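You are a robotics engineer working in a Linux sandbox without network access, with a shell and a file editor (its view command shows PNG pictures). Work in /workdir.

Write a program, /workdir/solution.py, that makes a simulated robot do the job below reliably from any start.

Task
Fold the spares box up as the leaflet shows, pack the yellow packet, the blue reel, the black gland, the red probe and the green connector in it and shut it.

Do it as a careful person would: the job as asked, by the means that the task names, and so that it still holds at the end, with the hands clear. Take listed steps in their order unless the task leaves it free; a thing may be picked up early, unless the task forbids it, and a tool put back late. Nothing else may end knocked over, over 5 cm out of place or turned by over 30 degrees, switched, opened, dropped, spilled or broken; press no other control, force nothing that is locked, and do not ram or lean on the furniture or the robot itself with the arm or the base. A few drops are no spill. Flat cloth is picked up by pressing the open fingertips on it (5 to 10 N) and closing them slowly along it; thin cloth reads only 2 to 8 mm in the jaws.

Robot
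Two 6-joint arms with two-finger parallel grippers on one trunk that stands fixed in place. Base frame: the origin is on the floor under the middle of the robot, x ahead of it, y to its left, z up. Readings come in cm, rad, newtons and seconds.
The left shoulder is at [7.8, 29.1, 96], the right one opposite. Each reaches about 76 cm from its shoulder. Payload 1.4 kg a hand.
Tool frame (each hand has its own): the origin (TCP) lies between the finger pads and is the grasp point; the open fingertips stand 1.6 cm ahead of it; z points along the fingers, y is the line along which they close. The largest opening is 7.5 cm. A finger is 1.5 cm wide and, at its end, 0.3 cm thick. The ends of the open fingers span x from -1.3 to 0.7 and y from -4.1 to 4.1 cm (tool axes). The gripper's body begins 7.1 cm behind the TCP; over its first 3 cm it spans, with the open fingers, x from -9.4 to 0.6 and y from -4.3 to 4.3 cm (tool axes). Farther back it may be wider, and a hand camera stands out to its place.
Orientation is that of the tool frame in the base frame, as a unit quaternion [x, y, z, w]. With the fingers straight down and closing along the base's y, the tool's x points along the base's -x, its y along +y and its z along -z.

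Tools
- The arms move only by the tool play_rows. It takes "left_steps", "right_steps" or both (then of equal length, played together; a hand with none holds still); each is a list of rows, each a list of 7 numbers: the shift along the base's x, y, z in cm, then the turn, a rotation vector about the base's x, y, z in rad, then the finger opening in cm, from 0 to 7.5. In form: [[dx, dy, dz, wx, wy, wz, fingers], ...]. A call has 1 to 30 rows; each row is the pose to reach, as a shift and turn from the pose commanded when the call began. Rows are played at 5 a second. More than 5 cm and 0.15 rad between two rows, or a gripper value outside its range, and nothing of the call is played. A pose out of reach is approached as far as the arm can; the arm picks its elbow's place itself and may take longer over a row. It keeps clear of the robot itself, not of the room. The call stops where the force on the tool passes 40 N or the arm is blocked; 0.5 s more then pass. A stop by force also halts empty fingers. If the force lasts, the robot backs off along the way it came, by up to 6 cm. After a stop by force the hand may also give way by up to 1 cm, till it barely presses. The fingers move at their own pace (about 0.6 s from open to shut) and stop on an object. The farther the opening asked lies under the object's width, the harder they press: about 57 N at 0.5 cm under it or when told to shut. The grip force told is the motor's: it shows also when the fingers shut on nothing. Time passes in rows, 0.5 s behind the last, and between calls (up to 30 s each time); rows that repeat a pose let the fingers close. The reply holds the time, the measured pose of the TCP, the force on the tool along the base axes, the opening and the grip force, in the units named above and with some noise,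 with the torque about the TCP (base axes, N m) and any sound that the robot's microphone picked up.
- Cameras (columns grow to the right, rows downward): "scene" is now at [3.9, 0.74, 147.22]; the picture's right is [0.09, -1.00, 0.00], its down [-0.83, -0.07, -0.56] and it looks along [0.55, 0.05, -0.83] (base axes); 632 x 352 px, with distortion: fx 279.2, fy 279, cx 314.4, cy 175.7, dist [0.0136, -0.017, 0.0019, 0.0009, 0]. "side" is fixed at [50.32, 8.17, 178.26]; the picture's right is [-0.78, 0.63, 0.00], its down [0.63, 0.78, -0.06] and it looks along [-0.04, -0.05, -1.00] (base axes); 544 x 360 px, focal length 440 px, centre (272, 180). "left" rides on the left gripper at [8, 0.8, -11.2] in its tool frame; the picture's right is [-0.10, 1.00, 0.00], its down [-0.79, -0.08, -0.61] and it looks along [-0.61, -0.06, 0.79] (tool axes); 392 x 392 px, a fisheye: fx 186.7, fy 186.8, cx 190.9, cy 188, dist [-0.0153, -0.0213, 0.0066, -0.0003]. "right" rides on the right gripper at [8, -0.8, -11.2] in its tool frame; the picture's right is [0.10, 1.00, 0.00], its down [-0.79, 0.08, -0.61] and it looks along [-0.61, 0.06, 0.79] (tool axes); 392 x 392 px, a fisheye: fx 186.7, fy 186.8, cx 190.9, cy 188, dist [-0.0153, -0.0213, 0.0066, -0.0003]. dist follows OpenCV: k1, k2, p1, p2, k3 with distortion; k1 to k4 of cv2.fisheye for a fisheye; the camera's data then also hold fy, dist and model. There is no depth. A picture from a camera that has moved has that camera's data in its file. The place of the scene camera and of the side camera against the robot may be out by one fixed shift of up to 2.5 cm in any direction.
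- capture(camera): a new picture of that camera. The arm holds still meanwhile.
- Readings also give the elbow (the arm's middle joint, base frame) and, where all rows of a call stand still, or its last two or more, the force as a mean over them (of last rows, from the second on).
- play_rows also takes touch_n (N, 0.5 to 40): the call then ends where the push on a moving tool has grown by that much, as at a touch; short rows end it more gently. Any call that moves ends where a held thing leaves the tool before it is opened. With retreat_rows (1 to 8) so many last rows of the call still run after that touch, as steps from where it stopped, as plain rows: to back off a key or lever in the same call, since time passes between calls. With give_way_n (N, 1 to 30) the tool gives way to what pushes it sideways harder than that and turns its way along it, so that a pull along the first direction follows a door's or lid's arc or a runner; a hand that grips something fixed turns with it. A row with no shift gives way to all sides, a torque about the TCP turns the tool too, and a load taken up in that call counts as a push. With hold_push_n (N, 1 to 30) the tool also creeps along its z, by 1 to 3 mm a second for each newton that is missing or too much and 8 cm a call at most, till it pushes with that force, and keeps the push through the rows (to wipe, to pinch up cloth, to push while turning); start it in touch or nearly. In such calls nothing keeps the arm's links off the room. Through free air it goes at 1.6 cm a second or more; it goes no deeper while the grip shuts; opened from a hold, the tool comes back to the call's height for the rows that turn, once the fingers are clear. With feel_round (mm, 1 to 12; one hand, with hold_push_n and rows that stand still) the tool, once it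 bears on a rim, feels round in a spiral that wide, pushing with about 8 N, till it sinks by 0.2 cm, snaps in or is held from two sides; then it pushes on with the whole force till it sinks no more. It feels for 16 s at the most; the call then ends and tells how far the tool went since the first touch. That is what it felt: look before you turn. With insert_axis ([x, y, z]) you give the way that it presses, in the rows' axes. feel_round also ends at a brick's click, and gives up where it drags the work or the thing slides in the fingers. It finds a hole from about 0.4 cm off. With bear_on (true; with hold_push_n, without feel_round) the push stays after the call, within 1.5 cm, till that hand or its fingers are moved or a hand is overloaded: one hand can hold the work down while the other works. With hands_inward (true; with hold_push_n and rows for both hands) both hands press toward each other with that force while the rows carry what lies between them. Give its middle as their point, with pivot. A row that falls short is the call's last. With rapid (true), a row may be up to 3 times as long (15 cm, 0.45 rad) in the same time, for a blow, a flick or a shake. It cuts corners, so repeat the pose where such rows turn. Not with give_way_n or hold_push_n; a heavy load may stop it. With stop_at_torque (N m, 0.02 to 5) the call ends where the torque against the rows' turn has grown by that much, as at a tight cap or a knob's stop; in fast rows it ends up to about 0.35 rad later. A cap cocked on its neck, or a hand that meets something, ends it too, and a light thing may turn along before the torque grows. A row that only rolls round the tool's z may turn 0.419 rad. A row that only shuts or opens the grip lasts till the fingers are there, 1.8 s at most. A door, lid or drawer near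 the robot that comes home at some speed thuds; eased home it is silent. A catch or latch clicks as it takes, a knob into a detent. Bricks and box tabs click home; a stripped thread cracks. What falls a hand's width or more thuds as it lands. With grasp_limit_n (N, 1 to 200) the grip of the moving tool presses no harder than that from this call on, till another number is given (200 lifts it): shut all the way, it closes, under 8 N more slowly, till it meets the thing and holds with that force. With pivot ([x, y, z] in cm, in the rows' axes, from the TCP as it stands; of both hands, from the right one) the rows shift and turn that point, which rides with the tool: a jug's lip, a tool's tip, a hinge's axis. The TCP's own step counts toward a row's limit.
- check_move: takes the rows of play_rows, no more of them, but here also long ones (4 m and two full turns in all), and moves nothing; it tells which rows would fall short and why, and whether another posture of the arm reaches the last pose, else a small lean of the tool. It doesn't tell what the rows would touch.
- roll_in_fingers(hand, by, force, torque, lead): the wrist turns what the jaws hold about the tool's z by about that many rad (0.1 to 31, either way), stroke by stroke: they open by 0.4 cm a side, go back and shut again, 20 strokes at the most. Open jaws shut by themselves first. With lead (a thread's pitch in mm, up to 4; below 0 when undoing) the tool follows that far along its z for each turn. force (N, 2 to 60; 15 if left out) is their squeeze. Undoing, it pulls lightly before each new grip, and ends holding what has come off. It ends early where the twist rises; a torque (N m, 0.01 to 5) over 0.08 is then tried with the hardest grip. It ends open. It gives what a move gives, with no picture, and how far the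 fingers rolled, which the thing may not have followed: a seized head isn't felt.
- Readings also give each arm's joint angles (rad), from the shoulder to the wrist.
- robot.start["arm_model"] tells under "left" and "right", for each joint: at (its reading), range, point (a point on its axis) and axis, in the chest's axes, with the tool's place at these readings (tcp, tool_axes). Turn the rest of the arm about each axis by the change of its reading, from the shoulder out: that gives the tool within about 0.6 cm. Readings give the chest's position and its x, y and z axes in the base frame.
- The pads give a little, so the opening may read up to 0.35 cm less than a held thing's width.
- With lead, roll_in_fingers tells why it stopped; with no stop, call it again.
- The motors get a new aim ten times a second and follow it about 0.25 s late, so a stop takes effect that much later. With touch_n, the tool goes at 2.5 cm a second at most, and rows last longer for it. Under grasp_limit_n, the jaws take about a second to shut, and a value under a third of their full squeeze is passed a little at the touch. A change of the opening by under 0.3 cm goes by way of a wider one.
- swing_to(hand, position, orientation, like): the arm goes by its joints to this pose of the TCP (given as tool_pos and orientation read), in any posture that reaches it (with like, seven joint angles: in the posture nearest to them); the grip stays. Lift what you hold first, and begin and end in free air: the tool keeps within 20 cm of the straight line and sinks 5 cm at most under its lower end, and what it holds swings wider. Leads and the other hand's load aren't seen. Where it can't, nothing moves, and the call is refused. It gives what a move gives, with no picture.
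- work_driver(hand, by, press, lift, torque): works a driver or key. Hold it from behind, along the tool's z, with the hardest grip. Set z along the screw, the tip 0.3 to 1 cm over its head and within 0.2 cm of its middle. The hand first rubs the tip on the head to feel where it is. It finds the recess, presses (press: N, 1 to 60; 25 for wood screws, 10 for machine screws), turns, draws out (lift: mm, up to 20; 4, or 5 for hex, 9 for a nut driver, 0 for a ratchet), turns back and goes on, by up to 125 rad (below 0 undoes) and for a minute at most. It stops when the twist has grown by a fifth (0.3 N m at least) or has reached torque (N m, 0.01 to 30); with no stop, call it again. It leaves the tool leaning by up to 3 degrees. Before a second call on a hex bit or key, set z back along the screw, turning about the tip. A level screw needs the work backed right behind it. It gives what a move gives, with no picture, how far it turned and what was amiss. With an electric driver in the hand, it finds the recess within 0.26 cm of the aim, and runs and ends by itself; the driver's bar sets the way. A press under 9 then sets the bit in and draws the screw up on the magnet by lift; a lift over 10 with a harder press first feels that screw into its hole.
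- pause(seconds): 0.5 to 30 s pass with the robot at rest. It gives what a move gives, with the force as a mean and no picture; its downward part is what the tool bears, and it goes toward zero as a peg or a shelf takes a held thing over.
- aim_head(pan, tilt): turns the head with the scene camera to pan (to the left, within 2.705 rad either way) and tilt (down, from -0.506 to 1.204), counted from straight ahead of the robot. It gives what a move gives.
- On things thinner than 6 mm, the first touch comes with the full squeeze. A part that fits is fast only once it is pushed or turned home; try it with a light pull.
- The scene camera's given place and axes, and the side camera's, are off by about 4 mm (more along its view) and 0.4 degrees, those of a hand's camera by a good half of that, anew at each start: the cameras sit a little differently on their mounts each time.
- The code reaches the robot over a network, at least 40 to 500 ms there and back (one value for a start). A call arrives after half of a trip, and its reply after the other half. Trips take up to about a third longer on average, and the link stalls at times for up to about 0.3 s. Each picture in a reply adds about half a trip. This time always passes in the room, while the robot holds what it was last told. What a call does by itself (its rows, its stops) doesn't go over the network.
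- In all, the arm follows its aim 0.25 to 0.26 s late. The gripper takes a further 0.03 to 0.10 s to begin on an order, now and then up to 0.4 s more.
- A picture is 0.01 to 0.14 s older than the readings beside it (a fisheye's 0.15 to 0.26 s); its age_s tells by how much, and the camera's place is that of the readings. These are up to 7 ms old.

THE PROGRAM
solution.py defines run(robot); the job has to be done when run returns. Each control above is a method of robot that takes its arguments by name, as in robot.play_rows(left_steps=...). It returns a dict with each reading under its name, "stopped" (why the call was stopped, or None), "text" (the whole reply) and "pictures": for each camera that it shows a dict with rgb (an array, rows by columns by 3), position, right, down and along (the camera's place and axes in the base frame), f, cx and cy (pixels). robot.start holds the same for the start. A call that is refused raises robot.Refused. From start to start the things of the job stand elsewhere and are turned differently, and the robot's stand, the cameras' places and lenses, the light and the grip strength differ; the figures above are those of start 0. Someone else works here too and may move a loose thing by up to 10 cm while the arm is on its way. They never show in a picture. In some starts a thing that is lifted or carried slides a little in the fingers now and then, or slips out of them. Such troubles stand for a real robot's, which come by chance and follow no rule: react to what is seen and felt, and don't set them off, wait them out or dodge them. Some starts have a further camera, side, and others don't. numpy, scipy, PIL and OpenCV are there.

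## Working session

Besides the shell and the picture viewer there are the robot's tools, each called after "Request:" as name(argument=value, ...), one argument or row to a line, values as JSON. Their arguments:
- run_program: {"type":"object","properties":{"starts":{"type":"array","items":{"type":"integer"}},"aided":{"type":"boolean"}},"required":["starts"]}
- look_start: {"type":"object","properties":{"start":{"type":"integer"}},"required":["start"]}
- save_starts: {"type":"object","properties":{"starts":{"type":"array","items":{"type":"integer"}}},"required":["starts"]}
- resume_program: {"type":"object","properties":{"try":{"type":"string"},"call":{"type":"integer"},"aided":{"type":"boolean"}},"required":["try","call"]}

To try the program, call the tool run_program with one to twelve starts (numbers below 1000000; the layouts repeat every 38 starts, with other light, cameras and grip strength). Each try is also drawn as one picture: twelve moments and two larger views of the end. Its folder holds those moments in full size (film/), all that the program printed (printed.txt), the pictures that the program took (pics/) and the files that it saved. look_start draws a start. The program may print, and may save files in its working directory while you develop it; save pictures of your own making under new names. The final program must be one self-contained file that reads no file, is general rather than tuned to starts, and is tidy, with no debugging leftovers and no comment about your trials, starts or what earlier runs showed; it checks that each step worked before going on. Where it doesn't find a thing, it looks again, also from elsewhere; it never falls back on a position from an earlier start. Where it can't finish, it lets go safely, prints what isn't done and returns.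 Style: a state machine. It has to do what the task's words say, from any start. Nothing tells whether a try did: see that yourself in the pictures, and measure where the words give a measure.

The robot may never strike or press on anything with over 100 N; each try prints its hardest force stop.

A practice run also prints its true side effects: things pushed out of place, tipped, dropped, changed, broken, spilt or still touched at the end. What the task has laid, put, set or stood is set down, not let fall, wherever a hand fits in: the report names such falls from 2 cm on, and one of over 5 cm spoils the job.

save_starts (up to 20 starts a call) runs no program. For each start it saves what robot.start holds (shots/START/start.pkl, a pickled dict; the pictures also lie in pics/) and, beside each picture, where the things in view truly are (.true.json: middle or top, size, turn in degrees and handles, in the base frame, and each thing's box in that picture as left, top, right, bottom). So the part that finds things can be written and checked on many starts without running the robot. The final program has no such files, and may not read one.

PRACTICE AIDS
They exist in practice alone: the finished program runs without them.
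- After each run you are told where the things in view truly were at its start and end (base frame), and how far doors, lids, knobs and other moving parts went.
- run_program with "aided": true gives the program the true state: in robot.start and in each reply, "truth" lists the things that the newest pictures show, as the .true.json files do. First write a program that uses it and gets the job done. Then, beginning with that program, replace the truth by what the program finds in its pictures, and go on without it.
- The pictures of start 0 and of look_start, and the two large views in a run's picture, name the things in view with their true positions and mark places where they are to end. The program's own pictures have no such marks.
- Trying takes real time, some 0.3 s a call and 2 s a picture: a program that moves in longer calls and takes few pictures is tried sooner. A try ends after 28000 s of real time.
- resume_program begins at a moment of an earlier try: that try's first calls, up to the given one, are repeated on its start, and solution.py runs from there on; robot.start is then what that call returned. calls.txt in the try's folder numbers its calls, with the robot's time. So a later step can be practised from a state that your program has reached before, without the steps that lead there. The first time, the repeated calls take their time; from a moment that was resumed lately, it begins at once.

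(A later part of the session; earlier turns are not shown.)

View /workdir/runs/058_start33/film.png

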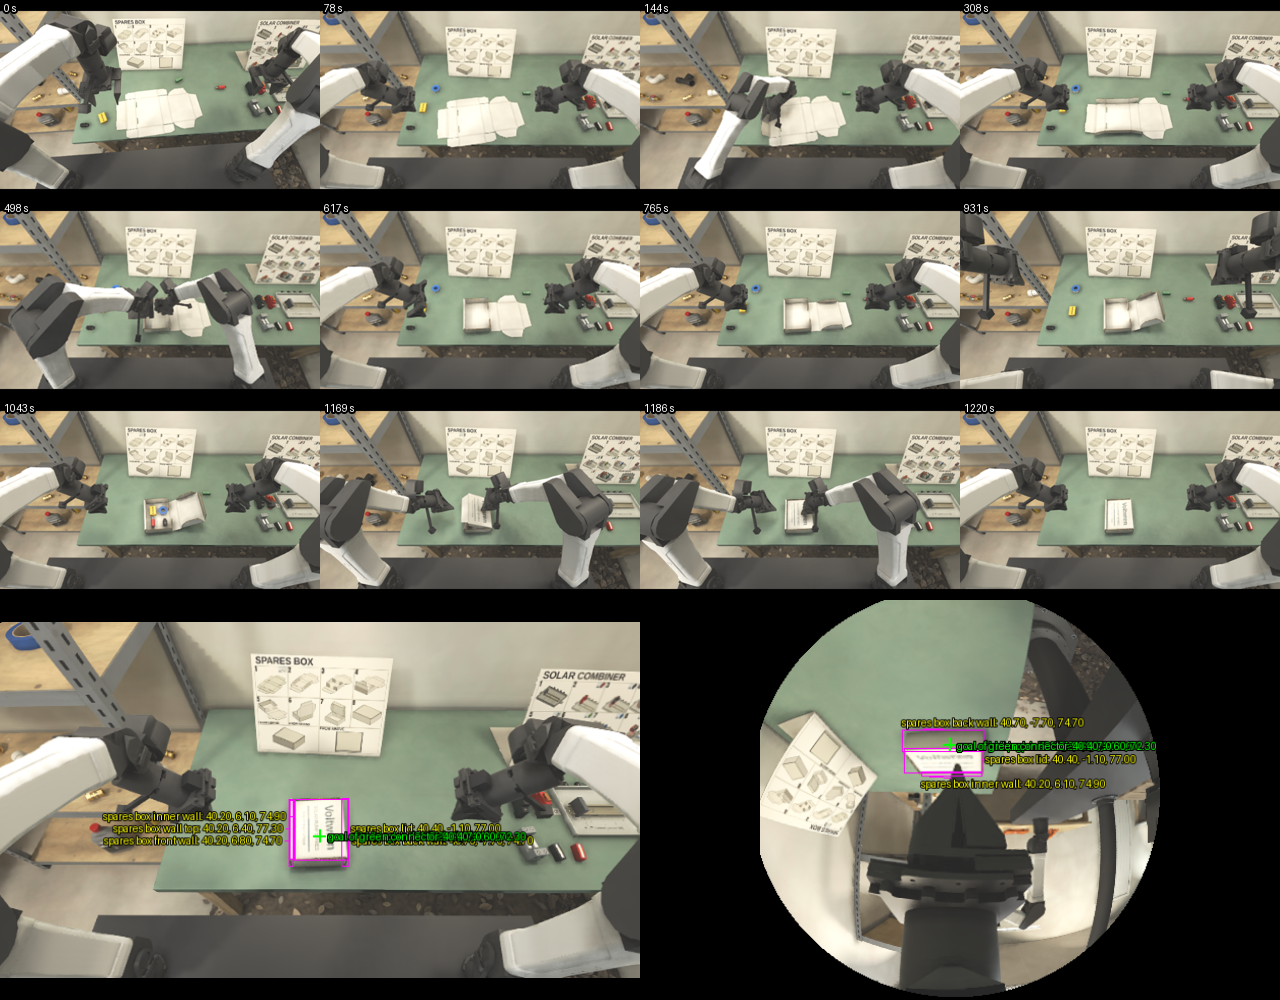

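```bash
cd /workdir && wc -l p/* src/devjob.py && cat build.sh && cat pr.sh
```

```text
  120 p/1_geo.py
  357 p/2_arm.py
  107 p/3_box.py
  171 p/4_see.py
   60 p/5_cal.py
  128 p/6_bench.py
  375 p/7_hands.py
  279 p/8_job.py
  123 src/devjob.py
 1720 total
#!/bin/sh
cat /workdir/p/[0-9]*.py > /workdir/src/final.py
#!/bin/bash
# pr.sh RUN START [from-pattern]
grep -h . /workdir/runs/$1_start$2/printed.txt | grep -v "'taken: '\]" | sed -n "/${3:-.}/,\$p" | sed "s/ | fit.*//; s/ t0//" | cut -c1-${W:-170}
```

```bash
cd /workdir && cat p/1_geo* p/2_arm*
```

```text
"""Folds the spares box as its leaflet shows, packs five parts in it and shuts it.

Lengths are in cm, forces in N and angles in degrees (joints and rotation vectors in rad).
The box frame has its origin under the middle of the base, X toward the right side and Y toward the lid.
"""
import re
from collections import Counter
from dataclasses import dataclass, field, replace
from enum import Enum
from functools import partial
from itertools import product

import cv2
import numpy as np
from scipy.spatial import cKDTree
from scipy.spatial.distance import cdist
from scipy.spatial.transform import Rotation

TABLE = 72.0
CARD = 0.28


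class Stopped(Exception):
    """A move was cut short: the hands have to back off and the step be judged anew."""


class Stuck(Exception):
    """A step cannot be done."""


# ------------------------------------------------------------------ geometry

X, Y, Z = np.eye(3)


def vec(*values):
    return np.array(values, float)


def norm(v):
    return np.linalg.norm(v, axis=-1)


def unit(v):
    return v / (norm(v)[..., None] + 1e-12)


def sind(angle):
    return np.sin(np.radians(angle))


def cosd(angle):
    return np.cos(np.radians(angle))


def bearing(v):
    return np.degrees(np.arctan2(v[1], v[0]))


def wrap(angle):
    return (angle + 180) % 360 - 180


def rotation(vector):
    return cv2.Rodrigues(np.array(vector, float))[0]


def turn(axis, angle):
    return rotation(unit(axis) * np.radians(angle))


def rotvec(R):
    return Rotation.from_matrix(R).as_rotvec()


def pose(R=None, position=(0, 0, 0)):
    T = np.eye(4)
    T[:3, 3] = position
    if R is not None:
        T[:3, :3] = R
    return T


def table_pose(x, y, yaw):
    return pose(turn(Z, yaw), (x, y, TABLE))


def inverse(T):
    return pose(T[:3, :3].T, -T[:3, :3].T @ T[:3, 3])


def apply(T, points):
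    return np.asarray(points, float) @ T[:3, :3].T + T[:3, 3]


def nudge(change):
    """The pose change made of a shift and a rotation vector."""
    return pose(rotation(change[3:6]), change[:3])


def difference(A, B):
    """The shift and the rotation vector from pose A to pose B."""
    return np.r_[B[:3, 3] - A[:3, 3], rotvec(B[:3, :3] @ A[:3, :3].T)]


def blend(A, B, share):
    change = difference(A, B) * share
    return pose(rotation(change[3:]) @ A[:3, :3], A[:3, 3] + change[:3])


def tool_axes(along, closing):
    """The orientation with the fingers pointing along one direction and closing along the other."""
    z = unit(along)
    y = unit(closing - z * (closing @ z))
    return np.array([np.cross(y, z), y, z]).T


def facing(azimuth, tilt=0, lean=0):
    """Fingers down, camera behind them as seen along the azimuth; tilt lifts them forward, lean sideways."""
    return turn(Z, azimuth) @ turn(Y, -tilt) @ turn(X, lean) @ np.diag([-1.0, 1.0, -1.0])


# ------------------------------------------------------------------ arms

JOINT_LOW = vec(-2.583, -1.536, 0.035, -1.536, 0.035, -2.059)
JOINT_HIGH = vec(1.2, 2.059, 3.054, 1.536, 3.107, 2.059)
SERVO_STIFFNESS = vec(80, 80, 80, 10, 10, 10)                    # N m per rad
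JOINT_FLEX = np.radians([0.15, 0.04, 0.06, 0.48, 0.48, 0.48])    # rad per N m, unseen by the motors
WIDE = 7.5
TIP = vec(0.15, 0, 1.58)


def lattice(xs, ys, zs):
    return np.array(list(product(xs, ys, zs)), float)


# The hand above its fingers, as centres of small balls in the tool frame.
HAND = np.vstack([lattice((-8.4, -6.4, -4.4, -2.4, -0.4), (-3.5, -1.2, 1.2, 3.5), (-8, -10)),
                  lattice((-6.4, -2.4), (-2, 2), (-12, -14.5, -17, -19.5)),
                  lattice((7.5, 9), (-1, 1), (-11, -13)), lattice((0, 2.5, 5), (0,), (-14,)),
                  lattice((-5, -7), (0,), (-5.5,))])
HAND_AND_FINGERS = np.vstack([HAND, lattice((-0.3,), (0,), (1, -1, -3, -5)), lattice((-2.5,), (0,), (-2.5, -5))])


def finger_section(back):
    """The corners of the shut fingers that far behind their tips, from TIP."""
    half = np.interp(back, (0, 1.58, 3.58, 7.1), (0.3, 0.7, 1.3, 2.3))
    slant = np.interp(back, (0, 1.58, 4.1, 5.8, 7.1), (-0.4, -2, -4, -6, -9.5))
    return lattice((0.7, slant), (half, -half), (TIP[2] - back,)) - TIP


FINGERS = np.vstack([finger_section(back) for back in np.arange(0, 7.1, 0.2)])


@dataclass
class Way:
    """A waypoint: the true tool pose, the opening and the force to exert at a point of the tool."""
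    pose: np.ndarray
    gap: float = None
    push: np.ndarray = field(default_factory=lambda: np.zeros(3))
    at: np.ndarray = field(default_factory=TIP.copy)

    @classmethod
    def to(cls, point, R, gap=None, push=(0, 0, 0), at=TIP):
        return cls(pose(R, point - R @ at), gap, np.array(push, float), at)

    def moved(self, shift, gap=None):
        """The same waypoint, shifted and without force."""
        return Way(pose(None, shift) @ self.pose, self.gap if gap is None else gap, at=self.at)

    @property
    def point(self):
        return apply(self.pose, self.at)


class Chain:
    """The kinematics of one arm as its motors see it."""

    def __init__(self, model, side):
        moving = [0, 1, 3, 4, 5, 6]
        chest = pose(None, (0, 0, 96))
        u, _, vt = np.linalg.svd(np.array(model['tool_axes']).T)
        self.side = side
        self.shoulder = vec(6, 30 * side, 96)
        self.zero = np.array(model['at'])[moving]
        self.points = apply(chest, np.array(model['point'])[moving])
        self.axes = unit(np.array(model['axis'])[moving])
        self.tool = chest @ pose(u @ vt, model['tcp'])

    def forward(self, q):
        """The tool pose and each joint's place and axis."""
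        T, points, axes = np.eye(4), [], []
        for point, axis, angle in zip(self.points, self.axes, q - self.zero):
            points.append(apply(T, point))
            axes.append(T[:3, :3] @ axis)
            R = rotation(axis * angle)
            T = T @ pose(R, point - R @ point)
        return T @ self.tool, np.array(points), np.array(axes)

    def backward(self, T):
        """The joint angles for tool poses, how much reach is left over, and where the wrist's two big joints are."""
        x, y, z, p = (T[..., :3, k] for k in range(4))
        wrist = p - 16.63 * z - 4.4 * x - self.shoulder
        azimuth = np.arctan2(wrist[..., 1], wrist[..., 0])
        c, s = np.cos(azimuth), np.sin(azimuth)
        pitch = np.arctan2(-z[..., 2], z[..., 0] * c + z[..., 1] * s)
        pitch = np.where(pitch < -np.pi / 2, pitch + 2 * np.pi, pitch)
        out = np.hypot(wrist[..., 0], wrist[..., 1]) - 2 - 7.4 * np.cos(pitch)
        up = wrist[..., 2] + 7.4 * np.sin(pitch)
        upper, fore, span = 26.4, 25.22, np.hypot(out, up)
        bend = np.arccos(np.clip((span ** 2 - upper ** 2 - fore ** 2) / (2 * upper * fore), -1, 1))
        shoulder = np.pi / 2 - np.arctan2(up, out) - np.arctan2(fore * np.sin(bend), upper + fore * np.cos(bend))
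        elbow = bend + 0.2402
        yaw = np.arcsin(np.clip(z[..., 1] * c - z[..., 0] * s, -1, 1))
        normal = np.stack([np.sin(pitch) * c, np.sin(pitch) * s, np.cos(pitch)], -1)
        roll = np.arctan2((y * normal).sum(-1), -(x * normal).sum(-1))
        q = np.stack([-self.side * azimuth, shoulder, elbow, pitch + np.pi / 2 - shoulder - elbow,
                      np.pi / 2 + self.side * yaw, -self.side * roll], -1)
        from_trunk = np.hypot(np.maximum(0, (out + 2) * c - 9), np.maximum(0, up + 8)) - 4.5
        reach = np.min([upper + fore - span, from_trunk, 15 * np.minimum(q - JOINT_LOW, JOINT_HIGH - q).min(-1)], 0)
        return q, reach, self.shoulder + np.vstack([wrist, np.stack([(out + 2) * c, (out + 2) * s, up], -1)])

    def torques(self, q, loads):
        """The joint torques in N m from loads given as (link, point, force)."""
        _, points, axes = self.forward(q)
        return sum((axes * np.cross(point - points, force)).sum(1) * (np.arange(6) <= link)
                   for link, point, force in loads) / 100

    def flex(self, q, push, at):
        """How far the links bend under their weight and under a push of the tool."""
        T, points, _ = self.forward(q)
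        return JOINT_FLEX * self.torques(q, [(1, points[1:3].mean(0), -14.7 * Z), (2, points[2:4].mean(0), -9.8 * Z),
                                             (3, points[4], -7.8 * Z), (5, apply(T, (-3, 0, -10)), -8.8 * Z),
                                             (5, apply(T, at), -push)])

    def displaced(self, T, q, change):
        return self.forward(q + change)[0] @ inverse(self.forward(q)[0]) @ T


class Arm:
    """One arm, moved in true poses: its calibration, its give and its friction are made up for here."""

    # The likely size of its errors: six joint offsets, the camera's mount, the shoulder's place and tilt.
    ERRORS = np.r_[np.radians([1, 1, 1, 2.5, 2.5, 2.5]), 0.3, 0.3, 0.4, np.radians([0.3] * 3), [1.5] * 3,
                   np.radians([1, 1])]

    def __init__(self, rig, name, side):
        self.rig, self.name, self.side = rig, name, side
        self.chain = Chain(rig.readings['arm_model'][name], side)
        self.set_errors(np.zeros(len(self.ERRORS)))
        self.trim = np.zeros(6)
        self.command, self.opening = self.reading(), min(WIDE, self.gap)
        self.adrift = True      # the commanded pose is only roughly known
        self.other = None
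        self.pressing = None    # the waypoint at which it holds the box down
        self.load = None        # while it carries a part: the waypoint at which it took it

    def set_errors(self, errors):
        shoulder = pose(None, self.chain.shoulder)
        self.offsets, self.mount = errors[:6], nudge(errors[6:12])
        self.base = shoulder @ nudge(np.r_[errors[12:], 0]) @ inverse(shoulder)

    def read(self, what):
        return self.rig.readings[f'{self.name}_{what}']

    @property
    def gap(self):
        return self.read('finger_gap')

    def reading(self):
        return pose(Rotation.from_quat(self.read('orientation')).as_matrix(), self.read('tool_pos'))

    def pose(self, push=np.zeros(3), reading=None):
        """Where the tool truly is."""
        T = self.reading() if reading is None else reading
        q = self.chain.backward(T)[0]
        return self.base @ self.chain.displaced(T, q, self.offsets + self.chain.flex(q, push, TIP))

    def joints(self, T):
        return self.chain.backward(inverse(self.base) @ T)[0]

    def aim(self, way):
        """The pose to command so that the tool comes to the waypoint and pushes as asked."""
        T, q = inverse(self.base) @ way.pose, self.joints(way.pose)
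        load = self.chain.torques(q, [(5, apply(T, way.at), way.push)])
        change = self.trim - self.offsets - self.chain.flex(q, way.push, way.at) + load / SERVO_STIFFNESS
        return self.chain.displaced(T, q, change)

    def margin(self, ways):
        """The least room left by reach, joint ranges, the robot's body, the things around and the other arm."""
        poses = np.array([way.pose for way in ways])
        _, reach, wrist = self.chain.backward(inverse(self.base) @ poses)
        if reach.min() < -1:
            return reach.min()
        pushing = self.chain.backward(np.array([self.aim(way) for way in ways]))[1]
        hand, whole = (np.vstack([apply(T, points) for T in poses]) for points in (HAND, HAND_AND_FINGERS))
        other = self.other.pose()
        other_hand, other_wrist = apply(other, HAND_AND_FINGERS), self.other.chain.backward(other)[2]
        return min(reach.min(), pushing.min(), self.rig.clearance(hand).min() - 1.5, self.rig.clearance(wrist).min() - 5.5,
                  
                   cdist(whole, other_hand).min() - 2.5, cdist(wrist, other_hand).min() - 6.5,
                   cdist(whole, other_wrist).min() - 6.5)

    def choose(self, plan, options, enough=1.5):
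        """The first option whose waypoints leave enough room, or else the one that leaves most."""
        self.trim = np.zeros(6)
        best, most = None, -np.inf
        for option in options:
            margin = self.margin(plan(*option))
            if margin > most:
                best, most = option, margin
            if most >= enough:
                break
        return best, most

    def plan(self, plan, options, enough=1.5):
        return plan(*self.choose(plan, options, enough)[0])

    def go(self, *ways, **options):
        return self.rig.move({self: ways}, **options)

    def grip(self, gap, **options):
        """Moves only the fingers."""
        return self.rig.move({self: [Way(None, gap)]}, **options)

    def settle(self, way, limit=0.04):
        """Goes to a waypoint and trims away what friction and unforeseen forces leave, by up to that many rad."""
        self.go(way, hold=1)
        for _ in range(4):
            T = self.pose(way.push)
            if norm(apply(T, way.at) - way.point) < 0.15 and norm(difference(T, way.pose)[3:]) < 0.02:
                break
            self.trim = np.clip(self.trim + 0.8 * (self.joints(way.pose) - self.joints(T)), -limit, limit)
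            self.go(way, hold=1)

    def press(self, way):
        """Sets the fingertips down at the waypoint and leaves them pushing."""
        self.travel(way.moved(8 * Z))
        self.settle(way.moved(0.8 * Z))
        self.go(way.moved(-0.5 * Z), way, step=0.4, hold=1, grasp_limit_n=200)
        self.pressing = way

    def rise(self, gap=None, shift=(0, 0, 0)):
        self.trim, self.pressing = np.zeros(6), None
        way = Way(self.pose())
        self.go(way.moved(0.8 * Z, gap), way.moved(4 * Z - 4 * way.pose[:3, 2] + shift))

    def resync(self):
        """Makes the commanded pose known again; for free air."""
        self.command = T = self.reading()
        try:
            self.rig.take(self.rig.robot.swing_to(
                hand=self.name, position=T[:3, 3].tolist(), like=self.read('joint angles'),
                orientation=Rotation.from_matrix(T[:3, :3]).as_quat().tolist()))
            self.adrift = False
        except self.rig.robot.Refused:
            pass

    def aloft(self, T, height):
        """The pose lifted to the height and tilted as far as it takes to stay in reach and keep the wrist clear."""
        position = T[:3, 3] + Z * max(0, height - apply(T, TIP)[2])
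        axis = np.cross(position - self.chain.shoulder, Z)
        poses = np.array([pose(turn(axis, angle) @ T[:3, :3], position) for angle in range(0, 42, 3)])
        _, reach, wrist = self.chain.backward(inverse(self.base) @ poses)
        return poses[np.argmax(np.minimum(np.minimum(reach, 1.2), self.rig.clearance(wrist).reshape(2, -1).min(0) - 5))]

    def route(self, way, height):
        """Waypoints up, across by the joints and down to the goal."""
        self.trim = np.zeros(6)
        start, end = self.aloft(self.pose(), height), self.aloft(way.pose, height)
        first, last = self.joints(start), self.joints(end)
        shares = np.linspace(0, 1, int(np.abs(last - first).max() / 0.25) + 2)[1:-1]
        between = [self.aloft(self.base @ self.chain.forward(first + (last - first) * share)[0], height)
                   for share in shares]
        return [Way(T) for T in (start, *between)] + [Way(end, way.gap), way]

    def travel(self, way, height=None):
        self.rig.travel({self: way}, height)


class Rig:
    """The robot: its readings, its two arms and its cameras."""

    def __init__(self, robot):
        self.robot, self.readings = robot, dict(robot.start)
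        self.arms = self.left, self.right = Arm(self, 'left', 1), Arm(self, 'right', -1)
        self.left.other, self.right.other = self.right, self.left
        self.head = np.eye(4)
        self.headroom = TABLE + 12      # fingertips at this height pass over all that is on the table
        self.horizon = [0], [np.inf]    # for each y, the x at which the leaflet stands
        self.shelf = vec(999, 999)      # the near corner of what stands beside the table
        self.clicks = 0

    def clearance(self, points):
        """How far these points keep from the robot's body, the table, the leaflet and the shelf."""
        x, y, z = points.T
        return np.min([np.maximum(x - 16, z - 89.5), z - TABLE, np.interp(y, *self.horizon) + 0.2 * (z - TABLE) + 1.5 - x,
                       (self.shelf - points[:, :2]).max(1)], 0)

    def take(self, reply):
        self.readings.update(reply)
        self.clicks += reply.get('heard', '').count('click')
        return reply

    def pause(self, seconds):
        self.take(self.robot.pause(seconds=seconds))

    def view(self, arm=None):
        """A new picture from a hand's camera, or else from the head's."""
        camera = arm.name if arm else 'scene'
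        view = View(self.take(self.robot.capture(camera=camera))['pictures'][camera], arm)
        view.pose = self.camera_pose(view)
        return view

    def camera_pose(self, view):
        if view.arm is None:
            return view.nominal @ self.head
        return view.arm.pose(reading=view.reading) @ view.arm.mount @ inverse(view.reading) @ view.nominal

    def travel(self, goals, height=None):
        routes = {}
        for arm, way in goals.items():
            routes[arm] = arm.route(way, height or self.headroom)
            if arm.adrift:
                arm.go(routes[arm][0], hold=1)
                arm.resync()
        self.move(routes, step=4)

    @staticmethod
    def rows(paths, step, ramp):
        """Cuts paths into rows short enough to be played: the waypoint's number and each arm's pose and opening."""
        rows, now = [], {arm: (arm.command, arm.opening) for arm in paths}
        for number in range(max(len(path) for path in paths.values())):
            goal, count = {}, 1
            for arm, path in paths.items():
                way, (T, gap) = path[min(number, len(path) - 1)], now[arm]
                goal[arm] = (T if way.pose is None else arm.aim(way), gap if way.gap is None else way.gap)
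                change = difference(T, goal[arm][0])
                count = max(count, norm(change[:3]) / step, norm(change[3:]) / 0.135,
                            ramp * abs(goal[arm][1] - gap) / 0.9)
            for share in np.linspace(0, 1, int(np.ceil(count)) + 1)[1:]:
                row = {}
                for arm in paths:
                    gap = now[arm][1] + (goal[arm][1] - now[arm][1]) * (share if ramp else 1)
                    last = rows[-1][1][arm][1] if rows else arm.opening
                    # A very small change of the opening would go by way of a wider one.
                    row[arm] = (blend(now[arm][0], goal[arm][0], share), last if abs(gap - last) < 0.33 else gap)
                rows.append((number, row))
            now = goal
        return rows

    def move(self, paths, step=3.0, hold=0, ramp=False, **options):
        """Plays the arms' paths together. Returns the number of the waypoint at which a held thing
        left the fingers, or None; raises Stopped when a hand ran into something."""
        rows = self.rows(paths, step, ramp)
        rows += rows[-1:] * hold
        for start in range(0, len(rows), 30):
            part = rows[start:start + 30]
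            steps = {f'{arm.name}_steps': [[*difference(arm.command, row[arm][0]).tolist(),
                                            float(np.clip(row[arm][1], 0, WIDE))] for _, row in part] for arm in paths}
            reply = self.take(self.robot.play_rows(**steps, **options))
            for arm in paths:
                arm.command, arm.opening = part[-1][1][arm]
                arm.adrift |= any('reach' in key for key in reply)
            if reply['stopped']:
                found = re.search(r'row (\d+)', reply['stopped'])
                number, row = part[min(int(found.group(1)), len(part)) - 1 if found else -1]
                for arm in self.arms:
                    arm.command, arm.adrift = arm.reading(), True
                    arm.opening = row[arm][1] if arm in row else arm.opening
                if 'left the tool' not in reply['stopped']:
                    raise Stopped(reply['stopped'])
                for arm in self.arms:
                    if arm.pressing and arm not in paths:
                        arm.go(arm.pressing, step=1)
                return number
        return None
```

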